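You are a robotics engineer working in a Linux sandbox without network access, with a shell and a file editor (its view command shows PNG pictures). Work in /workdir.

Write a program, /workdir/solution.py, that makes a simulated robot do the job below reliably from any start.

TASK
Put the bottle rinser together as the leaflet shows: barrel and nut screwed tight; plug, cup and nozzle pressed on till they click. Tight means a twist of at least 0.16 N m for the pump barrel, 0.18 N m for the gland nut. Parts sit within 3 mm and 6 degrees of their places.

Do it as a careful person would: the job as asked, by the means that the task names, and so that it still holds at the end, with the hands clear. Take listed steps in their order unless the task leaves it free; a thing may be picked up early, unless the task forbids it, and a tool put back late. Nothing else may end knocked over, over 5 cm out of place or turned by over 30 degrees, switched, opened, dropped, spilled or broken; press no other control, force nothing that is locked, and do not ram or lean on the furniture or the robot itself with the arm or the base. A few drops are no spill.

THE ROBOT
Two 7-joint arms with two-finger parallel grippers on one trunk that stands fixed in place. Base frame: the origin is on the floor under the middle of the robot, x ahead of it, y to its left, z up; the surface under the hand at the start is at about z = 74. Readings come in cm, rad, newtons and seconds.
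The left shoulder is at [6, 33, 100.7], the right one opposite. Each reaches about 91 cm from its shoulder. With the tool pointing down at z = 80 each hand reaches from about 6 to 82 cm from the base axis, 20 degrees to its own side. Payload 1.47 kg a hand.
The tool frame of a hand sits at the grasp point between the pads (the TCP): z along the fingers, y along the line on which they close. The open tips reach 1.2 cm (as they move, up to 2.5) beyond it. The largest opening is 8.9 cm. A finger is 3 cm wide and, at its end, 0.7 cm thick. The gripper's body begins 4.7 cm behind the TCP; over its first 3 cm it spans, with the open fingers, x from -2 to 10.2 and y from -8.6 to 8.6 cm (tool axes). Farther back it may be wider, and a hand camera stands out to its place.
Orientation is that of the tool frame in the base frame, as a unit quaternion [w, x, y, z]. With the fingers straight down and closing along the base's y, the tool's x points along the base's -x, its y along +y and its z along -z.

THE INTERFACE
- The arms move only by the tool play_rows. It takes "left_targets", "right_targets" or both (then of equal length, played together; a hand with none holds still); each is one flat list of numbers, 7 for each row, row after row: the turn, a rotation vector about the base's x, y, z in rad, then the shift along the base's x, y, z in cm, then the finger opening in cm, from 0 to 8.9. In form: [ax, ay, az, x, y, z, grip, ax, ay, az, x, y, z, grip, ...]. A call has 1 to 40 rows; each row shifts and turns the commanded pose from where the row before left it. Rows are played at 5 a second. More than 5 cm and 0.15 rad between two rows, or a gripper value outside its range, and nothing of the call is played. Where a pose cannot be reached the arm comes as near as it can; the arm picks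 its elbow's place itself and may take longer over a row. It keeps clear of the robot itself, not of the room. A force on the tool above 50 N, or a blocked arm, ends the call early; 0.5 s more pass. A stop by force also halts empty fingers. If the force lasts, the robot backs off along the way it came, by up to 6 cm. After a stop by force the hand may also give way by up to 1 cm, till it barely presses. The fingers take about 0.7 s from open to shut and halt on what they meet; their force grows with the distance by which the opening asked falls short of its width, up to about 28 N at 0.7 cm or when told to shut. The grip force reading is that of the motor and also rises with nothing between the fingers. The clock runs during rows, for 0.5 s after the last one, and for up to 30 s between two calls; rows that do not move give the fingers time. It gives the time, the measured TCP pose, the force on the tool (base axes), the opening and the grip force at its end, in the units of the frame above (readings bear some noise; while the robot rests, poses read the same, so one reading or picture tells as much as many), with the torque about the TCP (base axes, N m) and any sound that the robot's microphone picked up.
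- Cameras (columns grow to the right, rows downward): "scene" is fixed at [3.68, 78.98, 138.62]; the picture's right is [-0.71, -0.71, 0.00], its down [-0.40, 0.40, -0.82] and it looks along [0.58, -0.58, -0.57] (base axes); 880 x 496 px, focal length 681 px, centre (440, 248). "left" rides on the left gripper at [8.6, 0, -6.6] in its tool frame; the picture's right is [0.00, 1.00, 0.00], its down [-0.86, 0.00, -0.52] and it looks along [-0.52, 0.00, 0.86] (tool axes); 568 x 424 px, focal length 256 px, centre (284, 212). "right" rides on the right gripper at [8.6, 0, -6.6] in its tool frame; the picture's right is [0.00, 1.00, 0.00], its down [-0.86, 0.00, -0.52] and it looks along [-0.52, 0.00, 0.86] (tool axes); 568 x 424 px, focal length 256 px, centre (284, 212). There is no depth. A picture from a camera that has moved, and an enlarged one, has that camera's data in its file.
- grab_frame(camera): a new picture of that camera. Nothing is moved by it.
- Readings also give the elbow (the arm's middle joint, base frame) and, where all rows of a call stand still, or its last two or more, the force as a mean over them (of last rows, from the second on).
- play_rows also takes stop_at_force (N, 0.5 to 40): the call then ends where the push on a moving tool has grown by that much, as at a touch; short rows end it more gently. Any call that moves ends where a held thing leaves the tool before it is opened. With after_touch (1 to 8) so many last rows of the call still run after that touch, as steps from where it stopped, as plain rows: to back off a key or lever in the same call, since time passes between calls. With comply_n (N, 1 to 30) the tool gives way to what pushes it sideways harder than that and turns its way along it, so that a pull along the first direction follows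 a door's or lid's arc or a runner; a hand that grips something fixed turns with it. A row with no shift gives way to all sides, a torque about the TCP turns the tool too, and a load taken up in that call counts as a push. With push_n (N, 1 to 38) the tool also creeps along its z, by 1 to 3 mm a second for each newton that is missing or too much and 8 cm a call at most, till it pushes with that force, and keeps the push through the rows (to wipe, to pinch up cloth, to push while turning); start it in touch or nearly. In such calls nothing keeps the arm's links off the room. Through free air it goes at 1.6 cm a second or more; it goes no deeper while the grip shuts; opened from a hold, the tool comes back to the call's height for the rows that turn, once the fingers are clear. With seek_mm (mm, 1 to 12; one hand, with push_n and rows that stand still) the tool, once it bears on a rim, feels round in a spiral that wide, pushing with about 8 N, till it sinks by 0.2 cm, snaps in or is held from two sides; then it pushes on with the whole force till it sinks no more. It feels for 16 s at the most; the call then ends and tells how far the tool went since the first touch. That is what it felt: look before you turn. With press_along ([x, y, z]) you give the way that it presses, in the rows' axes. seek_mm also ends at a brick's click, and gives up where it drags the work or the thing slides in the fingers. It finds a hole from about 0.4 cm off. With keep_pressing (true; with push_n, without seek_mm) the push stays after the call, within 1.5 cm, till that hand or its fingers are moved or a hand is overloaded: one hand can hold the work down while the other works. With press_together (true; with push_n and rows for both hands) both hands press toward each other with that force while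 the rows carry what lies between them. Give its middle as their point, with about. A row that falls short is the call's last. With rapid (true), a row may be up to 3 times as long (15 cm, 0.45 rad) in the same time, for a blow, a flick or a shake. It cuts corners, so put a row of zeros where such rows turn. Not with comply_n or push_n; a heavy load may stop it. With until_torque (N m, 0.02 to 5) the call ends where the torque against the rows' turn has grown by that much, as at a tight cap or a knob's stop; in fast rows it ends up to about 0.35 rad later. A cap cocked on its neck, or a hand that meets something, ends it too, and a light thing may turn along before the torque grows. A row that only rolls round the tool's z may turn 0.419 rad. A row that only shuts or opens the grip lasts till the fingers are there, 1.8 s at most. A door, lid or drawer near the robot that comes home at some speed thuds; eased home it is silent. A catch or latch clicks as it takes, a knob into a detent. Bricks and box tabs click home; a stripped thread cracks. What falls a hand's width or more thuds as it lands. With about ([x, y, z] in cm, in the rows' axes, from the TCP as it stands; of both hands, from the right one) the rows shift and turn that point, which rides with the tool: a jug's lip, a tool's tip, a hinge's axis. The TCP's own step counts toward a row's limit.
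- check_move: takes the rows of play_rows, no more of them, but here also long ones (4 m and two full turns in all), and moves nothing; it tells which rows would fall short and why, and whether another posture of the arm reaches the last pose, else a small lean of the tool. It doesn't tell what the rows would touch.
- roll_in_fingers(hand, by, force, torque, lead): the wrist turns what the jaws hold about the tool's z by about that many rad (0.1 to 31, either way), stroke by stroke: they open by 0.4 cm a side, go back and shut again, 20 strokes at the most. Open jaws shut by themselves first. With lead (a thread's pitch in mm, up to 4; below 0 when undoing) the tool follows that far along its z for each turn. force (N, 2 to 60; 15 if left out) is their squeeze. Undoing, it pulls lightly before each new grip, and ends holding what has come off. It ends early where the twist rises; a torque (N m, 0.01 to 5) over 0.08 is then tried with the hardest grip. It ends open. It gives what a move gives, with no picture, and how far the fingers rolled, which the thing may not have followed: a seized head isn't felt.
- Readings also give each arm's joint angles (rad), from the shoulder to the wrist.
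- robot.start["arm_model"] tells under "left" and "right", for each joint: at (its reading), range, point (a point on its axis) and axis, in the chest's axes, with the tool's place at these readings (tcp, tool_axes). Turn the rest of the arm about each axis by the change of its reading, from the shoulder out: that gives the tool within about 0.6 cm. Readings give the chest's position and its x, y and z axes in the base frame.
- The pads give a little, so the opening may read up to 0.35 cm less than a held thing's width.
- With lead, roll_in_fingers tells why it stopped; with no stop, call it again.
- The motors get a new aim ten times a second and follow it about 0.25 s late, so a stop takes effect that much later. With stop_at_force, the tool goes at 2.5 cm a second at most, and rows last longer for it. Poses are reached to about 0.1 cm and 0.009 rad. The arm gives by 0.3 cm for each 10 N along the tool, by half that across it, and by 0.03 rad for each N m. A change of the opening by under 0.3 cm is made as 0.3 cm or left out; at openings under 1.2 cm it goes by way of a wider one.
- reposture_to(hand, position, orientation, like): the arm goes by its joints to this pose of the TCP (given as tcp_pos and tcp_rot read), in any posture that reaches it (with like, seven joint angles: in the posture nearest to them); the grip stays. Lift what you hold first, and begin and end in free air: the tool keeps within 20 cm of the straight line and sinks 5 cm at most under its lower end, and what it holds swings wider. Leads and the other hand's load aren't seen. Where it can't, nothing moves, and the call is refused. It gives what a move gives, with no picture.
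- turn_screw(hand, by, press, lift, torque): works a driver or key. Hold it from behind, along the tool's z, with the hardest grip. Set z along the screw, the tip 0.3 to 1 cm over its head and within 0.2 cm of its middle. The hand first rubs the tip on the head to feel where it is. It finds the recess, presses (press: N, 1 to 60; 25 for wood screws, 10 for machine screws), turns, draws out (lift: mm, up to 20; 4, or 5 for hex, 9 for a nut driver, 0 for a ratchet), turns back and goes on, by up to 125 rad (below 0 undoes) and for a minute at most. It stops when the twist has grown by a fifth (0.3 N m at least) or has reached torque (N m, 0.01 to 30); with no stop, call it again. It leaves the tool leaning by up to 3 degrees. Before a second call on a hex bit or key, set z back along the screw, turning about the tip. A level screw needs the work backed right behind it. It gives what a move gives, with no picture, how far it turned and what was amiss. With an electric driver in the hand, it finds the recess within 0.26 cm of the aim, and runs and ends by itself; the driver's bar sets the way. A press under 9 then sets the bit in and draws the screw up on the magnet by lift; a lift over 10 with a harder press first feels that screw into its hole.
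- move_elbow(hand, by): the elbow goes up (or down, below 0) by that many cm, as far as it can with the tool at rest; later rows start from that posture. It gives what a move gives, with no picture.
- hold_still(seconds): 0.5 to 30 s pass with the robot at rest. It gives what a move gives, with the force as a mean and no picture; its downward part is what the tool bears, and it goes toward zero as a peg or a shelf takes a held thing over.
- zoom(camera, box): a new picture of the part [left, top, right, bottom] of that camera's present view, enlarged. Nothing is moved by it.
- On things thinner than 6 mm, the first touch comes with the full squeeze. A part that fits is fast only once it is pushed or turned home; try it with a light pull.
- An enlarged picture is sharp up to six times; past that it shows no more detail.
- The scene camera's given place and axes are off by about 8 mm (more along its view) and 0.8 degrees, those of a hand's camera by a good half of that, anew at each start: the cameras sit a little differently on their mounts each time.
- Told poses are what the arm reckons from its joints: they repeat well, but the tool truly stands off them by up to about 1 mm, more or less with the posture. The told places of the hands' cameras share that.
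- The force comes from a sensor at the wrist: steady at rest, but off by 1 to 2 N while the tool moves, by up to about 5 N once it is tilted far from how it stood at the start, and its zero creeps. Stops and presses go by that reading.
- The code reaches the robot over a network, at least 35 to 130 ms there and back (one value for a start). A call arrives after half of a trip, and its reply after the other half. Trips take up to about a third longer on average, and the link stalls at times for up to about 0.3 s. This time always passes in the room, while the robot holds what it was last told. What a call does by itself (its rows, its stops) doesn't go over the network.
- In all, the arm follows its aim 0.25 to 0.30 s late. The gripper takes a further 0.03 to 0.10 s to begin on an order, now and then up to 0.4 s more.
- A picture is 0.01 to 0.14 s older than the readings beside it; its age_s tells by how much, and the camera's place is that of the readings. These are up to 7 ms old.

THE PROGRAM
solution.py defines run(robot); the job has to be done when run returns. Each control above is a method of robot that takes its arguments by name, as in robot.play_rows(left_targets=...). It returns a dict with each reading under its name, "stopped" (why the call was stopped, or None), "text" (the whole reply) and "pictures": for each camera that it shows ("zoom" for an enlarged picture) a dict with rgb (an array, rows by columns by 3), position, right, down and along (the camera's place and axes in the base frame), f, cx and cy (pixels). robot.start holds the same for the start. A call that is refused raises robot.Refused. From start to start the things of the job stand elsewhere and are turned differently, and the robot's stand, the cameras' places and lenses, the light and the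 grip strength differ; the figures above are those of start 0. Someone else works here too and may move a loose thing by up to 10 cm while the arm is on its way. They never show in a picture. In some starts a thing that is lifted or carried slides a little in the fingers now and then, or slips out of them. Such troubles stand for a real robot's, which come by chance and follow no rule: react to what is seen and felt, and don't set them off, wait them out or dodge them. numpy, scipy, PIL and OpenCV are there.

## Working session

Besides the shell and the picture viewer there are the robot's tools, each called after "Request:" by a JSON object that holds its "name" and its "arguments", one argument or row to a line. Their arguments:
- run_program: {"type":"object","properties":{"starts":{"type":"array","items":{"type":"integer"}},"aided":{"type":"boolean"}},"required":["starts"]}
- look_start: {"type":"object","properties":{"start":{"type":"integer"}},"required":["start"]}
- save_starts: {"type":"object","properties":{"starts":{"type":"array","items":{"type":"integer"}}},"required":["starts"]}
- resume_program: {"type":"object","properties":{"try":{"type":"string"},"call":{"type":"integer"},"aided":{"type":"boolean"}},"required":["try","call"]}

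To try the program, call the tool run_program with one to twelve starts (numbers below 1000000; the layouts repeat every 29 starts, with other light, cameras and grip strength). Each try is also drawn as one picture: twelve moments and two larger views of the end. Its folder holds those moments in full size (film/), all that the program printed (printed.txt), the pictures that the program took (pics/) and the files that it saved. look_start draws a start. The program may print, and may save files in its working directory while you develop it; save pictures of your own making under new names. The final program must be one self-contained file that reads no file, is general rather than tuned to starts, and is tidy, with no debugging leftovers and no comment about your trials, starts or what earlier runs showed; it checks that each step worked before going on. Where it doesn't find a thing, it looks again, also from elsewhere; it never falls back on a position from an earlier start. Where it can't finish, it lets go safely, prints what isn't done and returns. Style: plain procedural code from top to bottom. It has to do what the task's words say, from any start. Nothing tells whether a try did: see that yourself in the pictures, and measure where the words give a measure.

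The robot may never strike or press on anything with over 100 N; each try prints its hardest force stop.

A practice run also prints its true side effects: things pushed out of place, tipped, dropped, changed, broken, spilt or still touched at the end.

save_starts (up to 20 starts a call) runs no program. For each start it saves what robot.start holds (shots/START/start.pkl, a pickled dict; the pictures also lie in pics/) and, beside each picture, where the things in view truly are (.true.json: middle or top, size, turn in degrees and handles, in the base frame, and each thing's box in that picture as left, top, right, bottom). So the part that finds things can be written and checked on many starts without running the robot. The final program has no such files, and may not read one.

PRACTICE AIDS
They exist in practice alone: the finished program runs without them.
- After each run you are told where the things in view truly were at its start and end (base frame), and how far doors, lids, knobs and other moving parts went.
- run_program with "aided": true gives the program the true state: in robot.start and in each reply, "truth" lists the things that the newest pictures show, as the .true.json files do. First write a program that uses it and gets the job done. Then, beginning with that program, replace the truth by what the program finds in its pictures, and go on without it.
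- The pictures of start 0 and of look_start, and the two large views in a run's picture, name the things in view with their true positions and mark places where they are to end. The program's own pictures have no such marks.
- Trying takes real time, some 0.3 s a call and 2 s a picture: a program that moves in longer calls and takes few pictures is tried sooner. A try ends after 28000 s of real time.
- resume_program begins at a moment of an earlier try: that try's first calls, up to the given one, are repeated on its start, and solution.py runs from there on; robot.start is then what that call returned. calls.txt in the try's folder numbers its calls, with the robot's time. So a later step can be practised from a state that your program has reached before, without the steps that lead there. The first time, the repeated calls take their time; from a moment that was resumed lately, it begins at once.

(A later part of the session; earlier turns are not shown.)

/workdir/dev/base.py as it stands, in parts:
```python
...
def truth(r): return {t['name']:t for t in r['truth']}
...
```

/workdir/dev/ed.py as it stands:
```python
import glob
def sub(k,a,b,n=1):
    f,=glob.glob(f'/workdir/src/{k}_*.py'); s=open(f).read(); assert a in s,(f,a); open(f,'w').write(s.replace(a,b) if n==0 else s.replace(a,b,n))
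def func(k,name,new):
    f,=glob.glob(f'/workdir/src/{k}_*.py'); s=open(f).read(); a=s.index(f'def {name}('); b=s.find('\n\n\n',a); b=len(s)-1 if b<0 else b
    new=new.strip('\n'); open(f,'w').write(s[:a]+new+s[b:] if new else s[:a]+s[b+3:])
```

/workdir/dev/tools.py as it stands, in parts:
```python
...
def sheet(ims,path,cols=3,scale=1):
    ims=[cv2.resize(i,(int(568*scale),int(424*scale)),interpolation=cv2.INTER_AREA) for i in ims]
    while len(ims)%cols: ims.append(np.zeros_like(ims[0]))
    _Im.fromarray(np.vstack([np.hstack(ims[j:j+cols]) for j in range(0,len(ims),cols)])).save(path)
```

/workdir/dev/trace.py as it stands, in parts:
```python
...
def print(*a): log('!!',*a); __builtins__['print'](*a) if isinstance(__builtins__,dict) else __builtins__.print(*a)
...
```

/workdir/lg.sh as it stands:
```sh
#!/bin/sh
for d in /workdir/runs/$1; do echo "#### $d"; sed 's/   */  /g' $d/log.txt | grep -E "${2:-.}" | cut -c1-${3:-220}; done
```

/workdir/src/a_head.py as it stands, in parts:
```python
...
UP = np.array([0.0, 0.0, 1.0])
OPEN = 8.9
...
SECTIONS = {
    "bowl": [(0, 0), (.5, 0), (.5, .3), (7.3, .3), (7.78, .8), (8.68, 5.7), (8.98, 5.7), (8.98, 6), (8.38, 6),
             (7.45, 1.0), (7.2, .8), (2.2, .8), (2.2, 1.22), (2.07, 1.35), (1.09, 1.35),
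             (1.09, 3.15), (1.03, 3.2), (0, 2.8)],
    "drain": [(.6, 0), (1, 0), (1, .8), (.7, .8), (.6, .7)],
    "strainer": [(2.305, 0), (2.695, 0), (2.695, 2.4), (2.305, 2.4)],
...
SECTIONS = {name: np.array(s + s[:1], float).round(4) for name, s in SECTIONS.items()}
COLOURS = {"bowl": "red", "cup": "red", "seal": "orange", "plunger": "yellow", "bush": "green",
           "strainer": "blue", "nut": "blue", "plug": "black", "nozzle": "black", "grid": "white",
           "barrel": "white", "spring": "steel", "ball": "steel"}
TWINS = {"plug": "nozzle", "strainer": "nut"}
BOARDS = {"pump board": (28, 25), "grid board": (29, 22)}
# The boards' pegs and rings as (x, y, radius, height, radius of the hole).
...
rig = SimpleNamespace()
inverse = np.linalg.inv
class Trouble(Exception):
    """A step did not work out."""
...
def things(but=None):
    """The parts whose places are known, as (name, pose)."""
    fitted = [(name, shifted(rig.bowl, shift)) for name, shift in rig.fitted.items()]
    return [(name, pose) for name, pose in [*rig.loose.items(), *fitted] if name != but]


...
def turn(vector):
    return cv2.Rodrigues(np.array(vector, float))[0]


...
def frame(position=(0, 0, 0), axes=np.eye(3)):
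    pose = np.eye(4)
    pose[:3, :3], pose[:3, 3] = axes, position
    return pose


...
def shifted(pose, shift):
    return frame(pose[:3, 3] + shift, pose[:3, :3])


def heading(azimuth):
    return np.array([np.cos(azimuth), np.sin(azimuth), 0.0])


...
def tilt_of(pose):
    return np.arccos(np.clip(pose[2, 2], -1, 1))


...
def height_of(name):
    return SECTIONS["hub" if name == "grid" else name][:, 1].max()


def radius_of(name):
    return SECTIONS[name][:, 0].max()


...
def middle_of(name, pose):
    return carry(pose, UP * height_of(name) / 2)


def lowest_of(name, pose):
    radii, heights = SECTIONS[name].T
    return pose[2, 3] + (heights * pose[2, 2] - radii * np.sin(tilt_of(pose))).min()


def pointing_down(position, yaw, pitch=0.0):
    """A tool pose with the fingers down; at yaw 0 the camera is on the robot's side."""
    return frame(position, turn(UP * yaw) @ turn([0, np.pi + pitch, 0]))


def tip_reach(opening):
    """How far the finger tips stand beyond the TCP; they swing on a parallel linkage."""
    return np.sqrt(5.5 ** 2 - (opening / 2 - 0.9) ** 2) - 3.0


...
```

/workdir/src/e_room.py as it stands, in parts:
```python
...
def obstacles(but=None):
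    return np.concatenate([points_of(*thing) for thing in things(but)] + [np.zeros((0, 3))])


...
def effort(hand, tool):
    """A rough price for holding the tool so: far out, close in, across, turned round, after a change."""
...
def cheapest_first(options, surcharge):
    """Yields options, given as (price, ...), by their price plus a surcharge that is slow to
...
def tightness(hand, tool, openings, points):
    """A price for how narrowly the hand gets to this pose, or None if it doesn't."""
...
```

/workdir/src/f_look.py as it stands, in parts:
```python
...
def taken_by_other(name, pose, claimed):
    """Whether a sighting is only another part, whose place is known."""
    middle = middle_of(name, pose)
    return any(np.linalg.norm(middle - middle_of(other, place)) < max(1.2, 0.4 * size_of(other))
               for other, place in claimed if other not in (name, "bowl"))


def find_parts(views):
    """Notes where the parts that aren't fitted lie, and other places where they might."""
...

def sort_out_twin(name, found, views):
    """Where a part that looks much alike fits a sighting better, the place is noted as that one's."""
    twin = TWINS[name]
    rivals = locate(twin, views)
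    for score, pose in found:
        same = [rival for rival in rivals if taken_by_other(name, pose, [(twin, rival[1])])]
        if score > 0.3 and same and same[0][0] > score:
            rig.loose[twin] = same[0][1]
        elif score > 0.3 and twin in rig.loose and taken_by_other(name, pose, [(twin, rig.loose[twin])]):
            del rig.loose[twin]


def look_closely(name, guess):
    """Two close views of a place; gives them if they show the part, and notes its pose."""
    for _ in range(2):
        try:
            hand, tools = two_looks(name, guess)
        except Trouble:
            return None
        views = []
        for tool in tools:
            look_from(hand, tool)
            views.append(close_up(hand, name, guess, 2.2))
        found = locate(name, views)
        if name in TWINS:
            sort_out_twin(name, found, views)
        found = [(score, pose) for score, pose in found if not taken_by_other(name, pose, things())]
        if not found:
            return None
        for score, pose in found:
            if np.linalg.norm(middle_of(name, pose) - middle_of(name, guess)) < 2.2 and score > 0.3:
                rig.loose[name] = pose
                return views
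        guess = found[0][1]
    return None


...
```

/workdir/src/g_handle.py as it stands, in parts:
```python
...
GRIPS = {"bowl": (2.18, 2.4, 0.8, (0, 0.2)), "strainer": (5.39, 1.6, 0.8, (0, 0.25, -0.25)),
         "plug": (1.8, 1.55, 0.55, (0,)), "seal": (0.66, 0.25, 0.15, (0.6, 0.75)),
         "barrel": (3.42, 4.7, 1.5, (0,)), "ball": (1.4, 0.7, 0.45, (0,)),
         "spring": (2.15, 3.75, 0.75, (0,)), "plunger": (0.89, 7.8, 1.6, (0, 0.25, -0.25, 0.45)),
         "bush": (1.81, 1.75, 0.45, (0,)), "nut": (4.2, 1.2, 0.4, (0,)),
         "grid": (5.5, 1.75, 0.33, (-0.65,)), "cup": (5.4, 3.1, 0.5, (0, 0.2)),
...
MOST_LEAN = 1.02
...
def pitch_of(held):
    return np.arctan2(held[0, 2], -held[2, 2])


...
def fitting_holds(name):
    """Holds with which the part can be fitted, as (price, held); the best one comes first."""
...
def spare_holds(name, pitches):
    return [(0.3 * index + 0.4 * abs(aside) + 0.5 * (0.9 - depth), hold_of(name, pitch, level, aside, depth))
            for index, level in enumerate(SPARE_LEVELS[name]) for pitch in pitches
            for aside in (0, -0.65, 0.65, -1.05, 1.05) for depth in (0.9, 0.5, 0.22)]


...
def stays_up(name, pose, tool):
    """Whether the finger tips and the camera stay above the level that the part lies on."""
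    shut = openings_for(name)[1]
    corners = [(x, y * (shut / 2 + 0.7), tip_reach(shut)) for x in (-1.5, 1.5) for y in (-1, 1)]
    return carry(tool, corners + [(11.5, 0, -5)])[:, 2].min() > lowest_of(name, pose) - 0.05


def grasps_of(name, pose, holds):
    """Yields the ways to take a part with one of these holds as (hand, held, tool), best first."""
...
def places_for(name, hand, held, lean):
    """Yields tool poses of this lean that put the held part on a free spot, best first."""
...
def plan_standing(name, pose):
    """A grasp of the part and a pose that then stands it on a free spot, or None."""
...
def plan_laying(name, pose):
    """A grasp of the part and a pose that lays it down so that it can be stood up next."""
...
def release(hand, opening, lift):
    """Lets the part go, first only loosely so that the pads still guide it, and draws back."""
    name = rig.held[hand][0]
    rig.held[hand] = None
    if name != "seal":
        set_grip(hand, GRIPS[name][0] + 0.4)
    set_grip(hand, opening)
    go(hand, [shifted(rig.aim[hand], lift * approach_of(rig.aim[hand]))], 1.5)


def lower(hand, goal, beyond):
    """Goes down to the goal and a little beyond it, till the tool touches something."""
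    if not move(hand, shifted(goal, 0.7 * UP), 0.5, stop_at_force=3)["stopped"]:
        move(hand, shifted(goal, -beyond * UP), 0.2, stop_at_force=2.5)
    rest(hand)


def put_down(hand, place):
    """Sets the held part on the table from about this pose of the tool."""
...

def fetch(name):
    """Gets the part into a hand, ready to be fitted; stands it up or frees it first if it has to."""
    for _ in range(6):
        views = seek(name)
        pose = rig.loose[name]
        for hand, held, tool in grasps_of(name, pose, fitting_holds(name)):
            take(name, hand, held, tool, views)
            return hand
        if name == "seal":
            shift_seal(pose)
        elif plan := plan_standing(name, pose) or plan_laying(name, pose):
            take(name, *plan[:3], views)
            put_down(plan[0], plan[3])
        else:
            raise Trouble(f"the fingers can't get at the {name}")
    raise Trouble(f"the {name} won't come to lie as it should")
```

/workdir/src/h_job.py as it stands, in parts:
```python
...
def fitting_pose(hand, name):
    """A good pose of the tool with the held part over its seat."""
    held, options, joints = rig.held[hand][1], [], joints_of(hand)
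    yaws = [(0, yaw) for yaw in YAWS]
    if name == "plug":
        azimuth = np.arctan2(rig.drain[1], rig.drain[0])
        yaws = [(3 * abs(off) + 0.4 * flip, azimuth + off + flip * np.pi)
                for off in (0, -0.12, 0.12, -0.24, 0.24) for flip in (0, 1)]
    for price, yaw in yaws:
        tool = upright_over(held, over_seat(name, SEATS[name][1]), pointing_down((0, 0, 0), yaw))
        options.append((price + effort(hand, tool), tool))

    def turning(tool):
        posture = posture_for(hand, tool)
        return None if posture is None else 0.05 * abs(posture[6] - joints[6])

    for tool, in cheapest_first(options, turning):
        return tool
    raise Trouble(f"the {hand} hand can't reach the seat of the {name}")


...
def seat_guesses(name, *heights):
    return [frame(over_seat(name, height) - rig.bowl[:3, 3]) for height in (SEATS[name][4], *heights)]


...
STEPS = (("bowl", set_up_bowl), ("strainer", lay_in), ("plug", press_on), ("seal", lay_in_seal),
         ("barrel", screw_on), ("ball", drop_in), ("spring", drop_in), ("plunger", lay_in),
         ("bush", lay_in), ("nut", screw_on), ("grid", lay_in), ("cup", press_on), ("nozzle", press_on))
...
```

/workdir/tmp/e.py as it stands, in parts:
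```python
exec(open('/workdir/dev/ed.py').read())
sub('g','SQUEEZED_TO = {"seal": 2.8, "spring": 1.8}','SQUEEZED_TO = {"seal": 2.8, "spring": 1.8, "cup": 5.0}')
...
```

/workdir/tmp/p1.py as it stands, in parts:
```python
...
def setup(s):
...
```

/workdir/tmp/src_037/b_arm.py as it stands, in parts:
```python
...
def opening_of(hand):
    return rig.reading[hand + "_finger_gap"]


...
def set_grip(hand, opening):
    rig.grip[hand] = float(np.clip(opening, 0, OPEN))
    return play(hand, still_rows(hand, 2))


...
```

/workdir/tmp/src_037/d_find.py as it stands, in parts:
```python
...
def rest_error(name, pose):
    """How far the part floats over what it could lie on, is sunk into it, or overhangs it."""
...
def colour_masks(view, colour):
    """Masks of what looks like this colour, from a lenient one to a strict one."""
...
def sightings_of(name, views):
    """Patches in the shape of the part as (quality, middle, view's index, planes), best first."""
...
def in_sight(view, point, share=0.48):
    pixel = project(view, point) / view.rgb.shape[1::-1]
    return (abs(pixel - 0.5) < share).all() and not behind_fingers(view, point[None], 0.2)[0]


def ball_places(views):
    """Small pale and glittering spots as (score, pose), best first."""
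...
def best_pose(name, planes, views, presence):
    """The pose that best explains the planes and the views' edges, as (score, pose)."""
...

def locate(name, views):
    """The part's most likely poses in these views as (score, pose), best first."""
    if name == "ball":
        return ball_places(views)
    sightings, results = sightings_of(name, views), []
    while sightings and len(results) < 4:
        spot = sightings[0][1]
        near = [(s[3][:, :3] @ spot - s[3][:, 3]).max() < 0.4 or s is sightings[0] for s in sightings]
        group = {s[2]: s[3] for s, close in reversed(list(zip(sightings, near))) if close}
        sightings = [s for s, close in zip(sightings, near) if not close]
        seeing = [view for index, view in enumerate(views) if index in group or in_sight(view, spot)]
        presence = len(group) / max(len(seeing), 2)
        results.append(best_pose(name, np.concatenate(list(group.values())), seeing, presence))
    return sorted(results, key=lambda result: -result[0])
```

View /workdir/tmp/a.png

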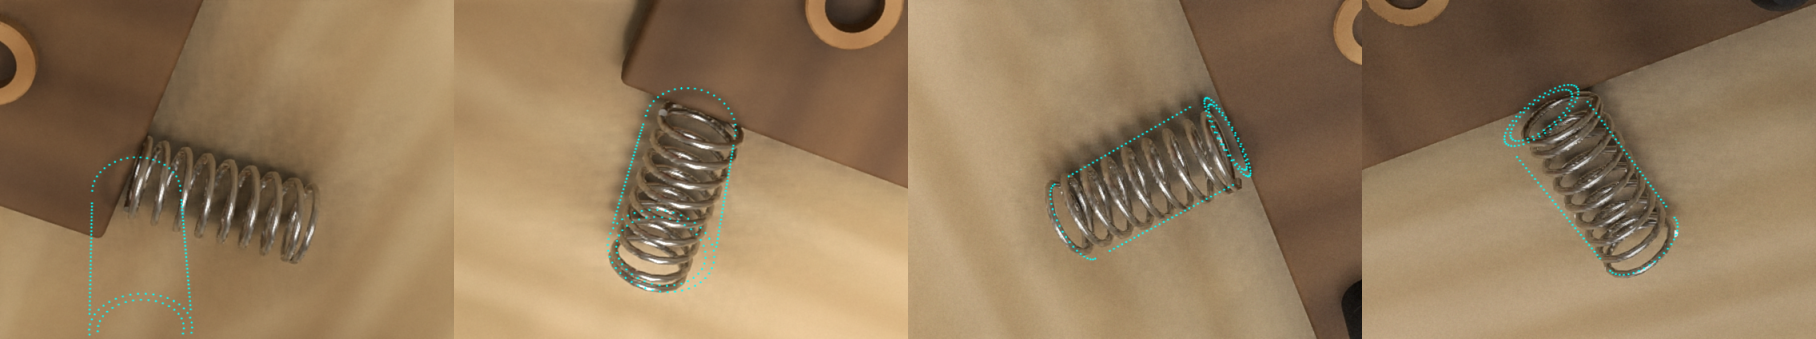

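```bash
cd /workdir && python3 - <<'E'
exec(open('dev/ed.py').read())
func('d','locate','''
def locate(name, views):
    """The part's most likely poses in these views as (score, pose), best first."""
    if name == "ball":
        return ball_places(views)
    sightings, used, results = sightings_of(name, views), set(), []
    for first, (_, spot, _, _) in enumerate(sightings):
        if first in used or len(results) == 4:
            continue
        near = [first] + [k for k, (*_, planes) in enumerate(sightings)
                          if (planes[:, :3] @ spot - planes[:, 3]).max() < 0.4]
        used.update(near)
        group = dict(sightings[k][2:] for k in reversed(near))
        seeing = [view for index, view in enumerate(views) if index in group or in_sight(view, spot)]
        presence = len(group) / max(len(seeing), 2)
        results.append(best_pose(name, np.concatenate(list(group.values())), seeing, presence))
    return sorted(results, key=lambda result: -result[0])
''')
sub('a','''TWINS = {"plug": "nozzle", "strainer": "nut"}
''','')
func('f','sort_out_twin','''
def tell_from_nozzle(found, views):
    """The plug looks much like the nozzle; a place is left to the one that fits it better."""
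    rivals = locate("nozzle", views)
    for score, pose in found:
        same = [rival for rival in rivals if taken_by_other("plug", pose, [("nozzle", rival[1])])]
        if score > 0.3 and same and same[0][0] > score:
            rig.loose["nozzle"] = same[0][1]
        elif score > 0.3 and taken_by_other("plug", pose, [t for t in things() if t[0] == "nozzle"]):
            del rig.loose["nozzle"]
''')
sub('f','''        if name in TWINS:
            sort_out_twin(name, found, views)''','''        if name == "plug":
            tell_from_nozzle(found, views)''')
E
cat > tmp/q3.py <<'E'
exec(open('/workdir/dev/lib.py').read())
exec(open('/workdir/tmp/p1.py').read().split("def desc")[0].split('\n',1)[1])
for s in map(int,sys.argv[1:]):
    D=setup(s); out=[]; rig.mishaps=0
    for n,vs in D.close.items():
        if n in('ball','bowl'): continue
        r=locate(n,vs); sc,p=r[0]; e=np.linalg.norm(middle_of(n,p)-D.truth[n]['centre']); dt=np.degrees(tilt_of(p))-D.truth[n]['tilt']
        if e>0.3 or abs(dt)>4 or sc<0.45: out.append(f'{n} {sc:.2f} e{e:.2f} dt{dt:.0f} tt{D.truth[n]["tilt"]} rest{rest_error(n,p):.2f}')
    rig.loose={'bowl':rig.loose['bowl']}; find_parts(D.wide)
    out+=[f'WIDE {n} {np.linalg.norm(middle_of(n,p)-D.truth[n]["centre"]):.1f}' for n,p in rig.loose.items() if np.linalg.norm(middle_of(n,p)-D.truth[n]['centre'])>0.8]+[f'MISSING {n}' for n in COLOURS if n not in rig.loose]
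    print(s,' '.join(out),flush=True)
E
(python3 tmp/q3.py 0 1 2 3 5 6 7 > tmp/o1.txt 2>&1 &  python3 tmp/q3.py 8 9 10 11 12 13 15 > tmp/o2.txt 2>&1; wait); cat tmp/o1.txt tmp/o2.txt
```

```text
0 
1 
2 WIDE plunger 1.0
3 plunger 0.67 e0.36 dt1 tt0 rest0.00
5 WIDE ball 42.0
6 
7 
8 spring 0.36 e3.06 dt-80 tt90 rest0.08
9 
10 WIDE ball 19.5
11 
12 
13 WIDE cup 1.1
15 
```

```bash
cd /workdir && cat > tmp/q4.py <<'E'
exec(open('/workdir/dev/lib.py').read())
exec(open('/workdir/tmp/p1.py').read().split("def desc")[0].split('\n',1)[1])
D=setup(8); vs=D.close['spring']; S=sightings_of('spring',vs)
for s in S[:12]: print(round(s[0],2),s[1].round(1),s[2],[round(float((t[3][:,:3]@s[1]-t[3][:,3]).max()),1) for t in S[:12]])
ims=[]
for v in vs:
    for m in colour_masks(v,'steel'): ims.append(np.where(m[...,None],v.rgb//2+np.array([0,100,100],np.uint8),v.rgb))
sheet(ims,'/workdir/tmp/a.png',8,0.42)
E
python3 tmp/q4.py
```

```text
0.77 [47.8  4.7 77.7] 0 [-0.8, -0.9, -0.9, 1.0, -0.8, 1.1, 1.1, 1.0, 1.2, 1.2, -0.6, 1.2]
0.76 [47.3  6.3 74.9] 0 [-0.9, -1.1, -1.1, -1.3, -1.0, -1.2, -1.2, -1.2, -1.0, -1.1, -0.7, -0.5]
0.76 [47.4  6.  75.4] 0 [-0.9, -1.1, -1.1, -0.9, -1.0, -0.8, -0.8, -0.9, -0.7, -0.8, -0.7, -0.2]
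0.75 [49.1  7.  77.6] 1 [1.0, 0.8, 0.8, -1.2, 0.9, -1.1, -1.0, -1.1, -0.9, -0.9, 1.2, -0.4]
0.73 [47.9  4.4 78.1] 0 [-0.7, -0.9, -0.9, 1.4, -0.8, 1.5, 1.5, 1.4, 1.6, 1.6, -0.6, 1.6]
0.71 [48.5  6.7 76.7] 1 [0.3, 0.2, 0.1, -1.2, 0.2, -1.1, -1.1, -1.1, -1.0, -1.0, 0.5, -0.4]
0.71 [48.5  6.7 76.8] 1 [0.4, 0.3, 0.2, -1.2, 0.3, -1.1, -1.1, -1.1, -1.0, -1.0, 0.6, -0.4]
0.71 [48.8  6.9 77.2] 1 [0.7, 0.6, 0.6, -1.2, 0.7, -1.1, -1.0, -1.1, -0.9, -0.9, 0.9, -0.4]
0.66 [48.3  6.7 77. ] 1 [0.5, 0.4, 0.4, -1.1, 0.4, -1.0, -1.0, -1.0, -0.9, -0.9, 0.7, -0.4]
0.65 [47.4  6.3 75.4] 1 [-0.6, -0.7, -0.7, -1.2, -0.7, -1.1, -1.2, -1.2, -1.0, -1.1, -0.4, -0.5]
0.61 [47.6  5.1 77. ] 0 [-0.8, -0.9, -0.9, 0.5, -0.8, 0.5, 0.5, 0.5, 0.6, 0.6, -0.6, 0.8]
0.57 [48.4  7.  77.8] 1 [1.2, 1.1, 1.0, -1.1, 1.1, -1.0, -0.9, -1.0, -0.8, -0.9, 1.4, -0.7]
```

View /workdir/tmp/a.png

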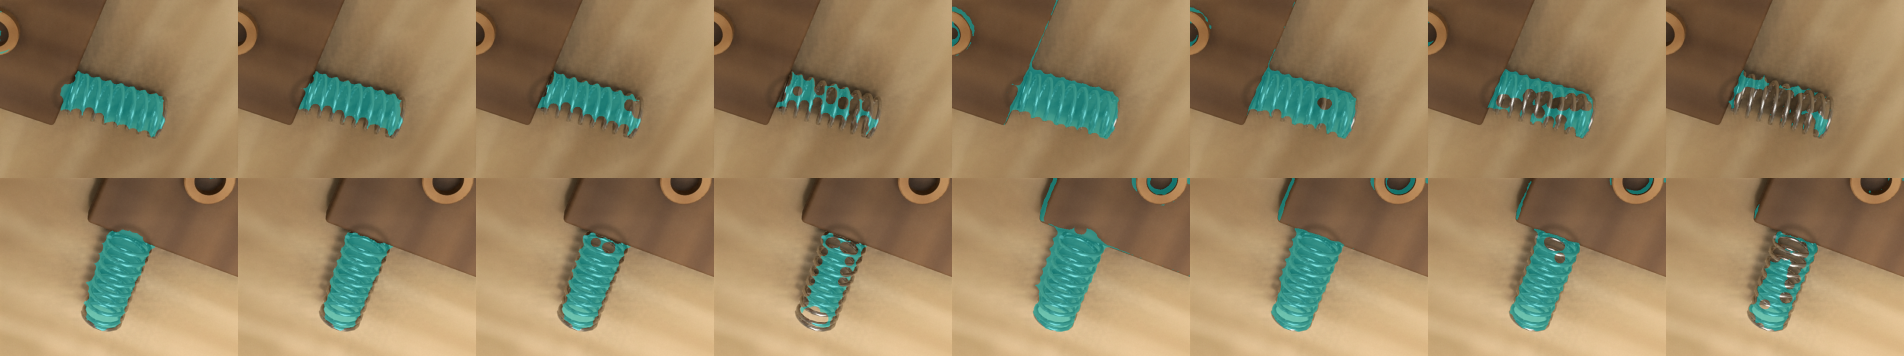

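```bash
cd /workdir && python3 - <<'E'
exec(open('dev/ed.py').read())
func('d','locate','''
def locate(name, views):
    """The part's most likely poses in these views as (score, pose), best first."""
    if name == "ball":
        return ball_places(views)
    sightings, used, results = sightings_of(name, views), set(), []

    def showing(seed):
        """The sightings whose patches cover the middle of this one, which comes first."""
        return [seed] + [k for k, (*_, planes) in enumerate(sightings)
                         if (planes[:, :3] @ sightings[seed][1] - planes[:, 3]).max() < 0.4]

    for seed in range(len(sightings)):
        if seed in used or len(results) == 4:
            continue
        alike = [k for k in showing(seed) if sightings[k][2] == sightings[seed][2]]
        near = max(map(showing, alike[:6]), key=lambda some: len({sightings[k][2] for k in some}))
        used.update(alike + near)
        spot, group = sightings[near[0]][1], dict(sightings[k][2:] for k in reversed(near))
        seeing = [view for index, view in enumerate(views) if index in group or in_sight(view, spot)]
        presence = len(group) / max(len(seeing), 2)
        results.append(best_pose(name, np.concatenate(list(group.values())), seeing, presence))
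    return sorted(results, key=lambda result: -result[0])
''')
E
(python3 tmp/q3.py 0 1 2 3 5 6 7 > tmp/o1.txt 2>&1 &  python3 tmp/q3.py 8 9 10 11 12 13 15 > tmp/o2.txt 2>&1; wait); cat tmp/o1.txt tmp/o2.txt | tr '\n' '|'
cat > tmp/q5.py <<'E'
exec(open('/workdir/dev/lib.py').read())
exec(open('/workdir/tmp/p1.py').read().split("if __name__")[0].split('\n',1)[1])
# planner on fallen poses
from scipy.spatial import ConvexHull
def stable(n):
    sec=SECTIONS[n] if n!='grid' else np.r_[SECTIONS[n],SECTIONS['hub']]
    pts=np.r_[sec,sec*[-1,1]]; H=ConvexHull(pts); 
    a,b=sec[:-1],sec[1:]; r=(a[:,0]+b[:,0])/2; z=(a[:,1]+b[:,1])/2; w=(b[:,1]-a[:,1])*r*r; com=np.array([0,(w*z).sum()/w.sum()]); out=set()
    for (i,j),eq in zip(H.simplices,H.equations):
        t=(com-pts[i])@(pts[j]-pts[i])/((pts[j]-pts[i])@(pts[j]-pts[i]))
        if 0.05<t<0.95 and np.linalg.norm(pts[j]-pts[i])>0.5: out.add(round(float(np.arccos(-eq[1])),3))
    return sorted(out)
def posed(n,tilt,az,xy,floor):
    p=frame((0,0,0),turn(UP*az)@turn([0,tilt,0])); p=shifted(p,np.r_[xy-middle_of(n,p)[:2],0]); return shifted(p,UP*(floor-lowest_of(n,p)))
def solve(n,pose,depth=0):
    rig.loose[n]=pose
    g=next(grasps_of(n,pose,fitting_holds(n)),None)
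    if g: return 'D'
    if n=='seal': return 'shift'
    p=plan_standing(n,pose)
    if p: return 'S'
    p=plan_laying(n,pose)
    if p and depth<2: return f'L{np.degrees(tilt_of(p[3]@p[1])):.0f}'+solve(n,p[3]@p[1],depth+1)
    return 'X'
D=setup(0); rig.mishaps=0; where=sys.argv[1]
for n,_ in STEPS:
    if n!='bowl':
        out=[]; t0=time.time()
        for tilt in (stable(n) if n!='ball' else [0]):
            if where=='table': res=[solve(n,posed(n,tilt,az,np.array([42,-22]),74)) for az in (0.3,2.2,4)]
            elif n in('grid',): continue
            else:
                fl=74+(6.4 if 'grid' in rig.fitted else 0.8); rr=min(5.2,7.2-radius_of(n)) if n!='strainer' else 4.4
                res=[solve(n,posed(n,tilt,a+az,rig.bowl[:2,3]+rr*heading(a)[:2],fl)) for a,az in ((1.5,1.57),(3,-1.57),(4.5,0.6),(2.2,3.5)) if tilt>0.1 and tilt<3 or a<3.1]
            out.append(f'{np.degrees(tilt):.0f}: '+','.join(res))
        print(n,' | '.join(out),f'{time.time()-t0:.0f}s',flush=True)
    rig.loose.pop(n,None)
    if n=='bowl': rig.bowl=frame([37,1,74]); rig.fitted[n]=np.zeros(3); rig.drain=heading(0)*5.39
    else: rig.fitted[n]=seat_guesses(n)[0][:3,3]
E
echo; (timeout 400 python3 tmp/q5.py table > tmp/o1.txt 2>&1 &  timeout 400 python3 tmp/q5.py bowl > tmp/o2.txt 2>&1; wait); cat tmp/o1.txt; echo; cat tmp/o2.txt
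```

```text
0 |1 |2 WIDE plunger 1.0|3 plunger 0.67 e0.36 dt1 tt0 rest0.00|5 WIDE ball 42.0|6 |7 |8 |9 |10 WIDE ball 19.5|11 |12 |13 WIDE cup 1.1|15 |
strainer 0: D,D,D | 90: S,S,S | 180: X,X,X 3s
plug 0: D,D,D | 90: L90S,S,L90S | 180: X,X,X 3s
seal 0: D,D,D | 180: shift,shift,shift 1s
barrel 0: D,D,D | 90: S,S,S | 180: X,X,X 4s
ball 0: D,D,D 0s
spring 0: D,D,D | 90: S,S,S | 180: X,X,X 3s
plunger 0: D,D,D | 94: L94S,S,L94S | 180: X,X,X 31s
bush 0: D,D,D | 60: S,S,S | 113: L90S,L90S,L90S | 180: X,X,X 12s
nut 0: D,D,D | 90: S,S,S | 180: X,X,X 2s
grid 0: D,D,D | 180: X,X,X 1s
cup 0: D,D,D | 54: D,D,D | 180: X,X,X 1s
nozzle 0: D,D,D | 90: L90S,L90S,L90S | 180: X,X,X 3s

strainer 0: D,D,D | 90: X,X,L90S,S | 180: X,X,X 19s
plug 0: D,D,D | 90: X,X,X,L90S | 180: X,X,X 19s
seal 0: D,D,D | 180: shift,shift,shift 1s
barrel 0: D,D,D | 90: X,X,X,L90S | 180: X,X,X 22s
ball 0: D,D,D 1s
spring 0: D,D,D | 90: X,X,X,L90S | 180: X,X,X 22s
plunger 0: D,D,D | 94: X,X,L94S,L94S | 180: X,X,X 60s
bush 0: D,D,D | 60: X,X,S,S | 113: X,X,X,X | 180: X,X,X 65s
nut 0: S,S,S | 90: X,X,X,L90S | 180: X,X,X 116s
grid  0s
cup 0: D,D,D | 54: L54D,L54D,D,S | 180: X,X,X 19s
nozzle 0: D,D,D | 90: X,X,S,L90S | 180: X,X,X 18s
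```

```bash
cd /workdir && python3 - <<'E'
exec(open('dev/ed.py').read())
func('g','plan_laying','''
def laying_leans(name, held, tilt):
    """The tool's leans at which it can set the part down with this tilt."""
    leans = [(pitch_of(held) + sign * tilt + np.pi) % (2 * np.pi) - np.pi for sign in (-1, 1)]
    tools = {lean: pointing_down((0, 0, 0), 0, lean) for lean in leans if abs(lean) < MOST_LEAN}
    return [lean for lean, tool in tools.items() if stays_up(name, tool @ held, tool)]


def plan_laying(name, pose):
    """A grasp of the part and a pose that lays it down so that it can be stood up next.

    A part that stands on its head is at least tilted so far that it settles on its side.
    """
    tilt = tilt_of(pose)
    pitches = [sign * tilt + lean for sign in (-1, 1) for lean in (0, 0.3, -0.3, 0.6, -0.6, 0.95, -0.95)]
    for lying in [tilt] if 0.8 < tilt < 1.9 else (np.pi / 2, 1.9, 2.2):
        holds = [hold for hold in spare_holds(name, pitches) if laying_leans(name, hold[1], lying)]
        for hand, held, tool in islice(grasps_of(name, pose, holds), 30):
            for lean in laying_leans(name, held, lying):
                for place in islice(places_for(name, hand, held, lean), 0, 24, 3):
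                    if tilt > 1.9 or plan_standing(name, place @ held):
                        return hand, held, tool, place
    return None
''')
sub('g','''        set_grip(hand, GRIPS[name][0] + 0.4)
    set_grip(hand, opening)''','''        set_grip(hand, max(GRIPS[name][0], opening_of(hand)) + 0.4)
    set_grip(hand, max(opening, opening_of(hand) + 0.4))''')
sub('g','''def fetch(name):''','''def lift_out(name, pose):
    """Takes a part that lies hemmed in by its two ends, and lays it on a free spot."""
    length, points = height_of(name), obstacles(name)
    openings, azimuth = (min(length + 1, OPEN), length), np.arctan2(pose[1, 2], pose[0, 2])
    middle = [*middle_of(name, pose)[:2], lowest_of(name, pose) + 0.3 + tip_reach(length)]
    tools = [pointing_down(middle, azimuth + side * np.pi / 2) @ frame([aside, 0, 0])
             for side in (-1, 1) for aside in (0, 0.6, -0.6, 1.1, -1.1)]
    options = [(effort(hand, tool) + np.linalg.norm(tool[:3, 3] - middle), hand, tool)
               for hand in HANDS for tool in tools if abs(pose[2, 2]) < 0.6 and length < OPEN]
    for hand, tool in cheapest_first(options, lambda hand, tool: tightness(hand, tool, openings, points)):
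        for place in places_for(name, hand, inverse(tool) @ pose, 0):
            travel(hand, shifted(tool, 7 * UP), openings[0])
            lower(hand, tool, 0)
            set_grip(hand, length - 0.5)
            rig.held[hand] = name, inverse(tool) @ rig.loose.pop(name)
            return put_down(hand, place)
    raise Trouble(f"the fingers can't get at the {name}")


def fetch(name):''')
sub('g','''            put_down(plan[0], plan[3])
        else:
            raise Trouble(f"the fingers can't get at the {name}")''','''            put_down(plan[0], plan[3])
        else:
            lift_out(name, pose)''')
s=open('tmp/q5.py').read()
s=s.replace("    return 'X'","""    try: lift_out(n,pose)
    except Trouble: return 'X'
    except KeyboardInterrupt: return 'O'
def travel(*a): raise KeyboardInterrupt""").replace("for tilt in (stable(n) if n!='ball' else [0]):","for tilt in [t for t in (stable(n) if n!='ball' else []) if t>0.1 and not(t>3 and n in('seal','spring','strainer','plunger','nozzle'))]:")
open('tmp/q5.py','w').write(s)
E
./lg.sh '03[47]_start*' 'look ball' 140 | grep -v '###'; (timeout 500 python3 tmp/q5.py table > tmp/o1.txt 2>&1 &  timeout 500 python3 tmp/q5.py bowl > tmp/o2.txt 2>&1; wait); cat tmp/o1.txt; echo; cat tmp/o2.txt
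```

```text
[1150s #794]  look ball [65.55 -5.80 75.00] t0.0 err[-0.15 0.10 0.00] tt0 scores [0.73 0.03 0.03]
[678s #446]  look ball [57.00 -15.25 75.00] t0.0 err[-0.20 0.05 0.00] tt0 scores [0.75 0.03 0.03]
[693s #466]  look ball [59.10 -10.60 75.00] t0.0 err[-0.30 0.10 0.00] tt0 scores [0.71 0.05 0.03]
[864s #522]  look ball [56.25 -10.75 75.00] t0.0 err[-0.25 -0.05 0.00] tt0 scores [0.78 0.09 0.02]
[694s #458]  look ball [63.00 -30.70 75.00] t0.0 err[-0.10 -0.00 0.00] tt0 scores [0.71 0.04 0.04]
[726s #480]  look ball [50.55 -10.30 75.00] t0.0 err[-0.15 0.10 0.00] tt0 scores [0.70 0.06 0.05]
[696s #432]  look ball [65.55 -5.80 75.00] t0.0 err[-0.15 0.10 0.00] tt0 scores [0.73 0.03 0.03]
[674s #459]  look ball [60.15 -35.35 74.00] t0.0 err[-0.05 0.15 0.00] tt0 scores [0.62 0.03 0.03]
[645s #429]  look ball [57.00 -15.25 75.00] t0.0 err[-0.20 0.05 0.00] tt0 scores [0.76 0.04 0.04]
[755s #505]  look ball [59.10 -10.60 75.00] t0.0 err[-0.30 0.10 0.00] tt0 scores [0.71 0.04 0.03]
[962s #679]  look ball [50.10 -26.05 75.00] t0.0 err[-0.10 0.05 0.00] tt0 scores [0.66 0.05 0.04]
[687s #473]  look ball None scores [0.10 0.07 0.06]
[749s #523]  look ball None scores [0.15 0.13 0.08]
[758s #529]  look ball [50.25 -13.15 75.00] t0.0 err[-0.05 0.05 0.00] tt0 scores [0.58 0.05 0.04]
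[726s #483]  look ball [56.40 -1.45 75.00] t0.0 err[-0.20 -0.05 0.00] tt0 scores [0.78 0.09 0.03]
[648s #425]  look ball [50.55 -10.30 75.00] t0.0 err[-0.15 0.10 0.00] tt0 scores [0.70 0.06 0.05]
strainer 90: S,S,S 1s
plug 90: L90S,S,L90S | 180: L109L90O,L109L90O,L109O 17s
seal  0s
barrel 90: S,S,S | 180: L90S,L90S,L90S 2s
ball  0s
spring 90: S,S,S 0s
plunger 94: L94S,S,L94S 1s
bush 60: S,S,S | 113: L90S,L90S,L90S | 180: X,X,X 7s
nut 90: S,S,S | 180: L90L90S,L90L90S,L90L90S 2s
grid 180: X,X,X 1s
cup 54: D,D,D | 180: L90S,L90S,L90S 2s
nozzle 90: L90S,L90S,L90S 1s

strainer 90: O,O,L90S,S 11s
plug 90: O,O,X,L90S | 180: L126L90O,L126L90O,L126L90O 10s
seal  0s
barrel 90: X,X,X,L90S | 180: L90S,L90S,L90S 22s
ball  0s
spring 90: O,O,X,L90S 11s
plunger 94: X,X,L94S,L94S 3s
bush 60: X,X,S,S | 113: X,X,X,X | 180: X,X,X 66s
nut 90: X,O,X,L90S | 180: L109O,L109L90S,X 61s
grid  0s
cup 54: L54D,L54D,D,S | 180: L90S,L90S,L90S 15s
nozzle 90: O,O,S,L90S 4s
```

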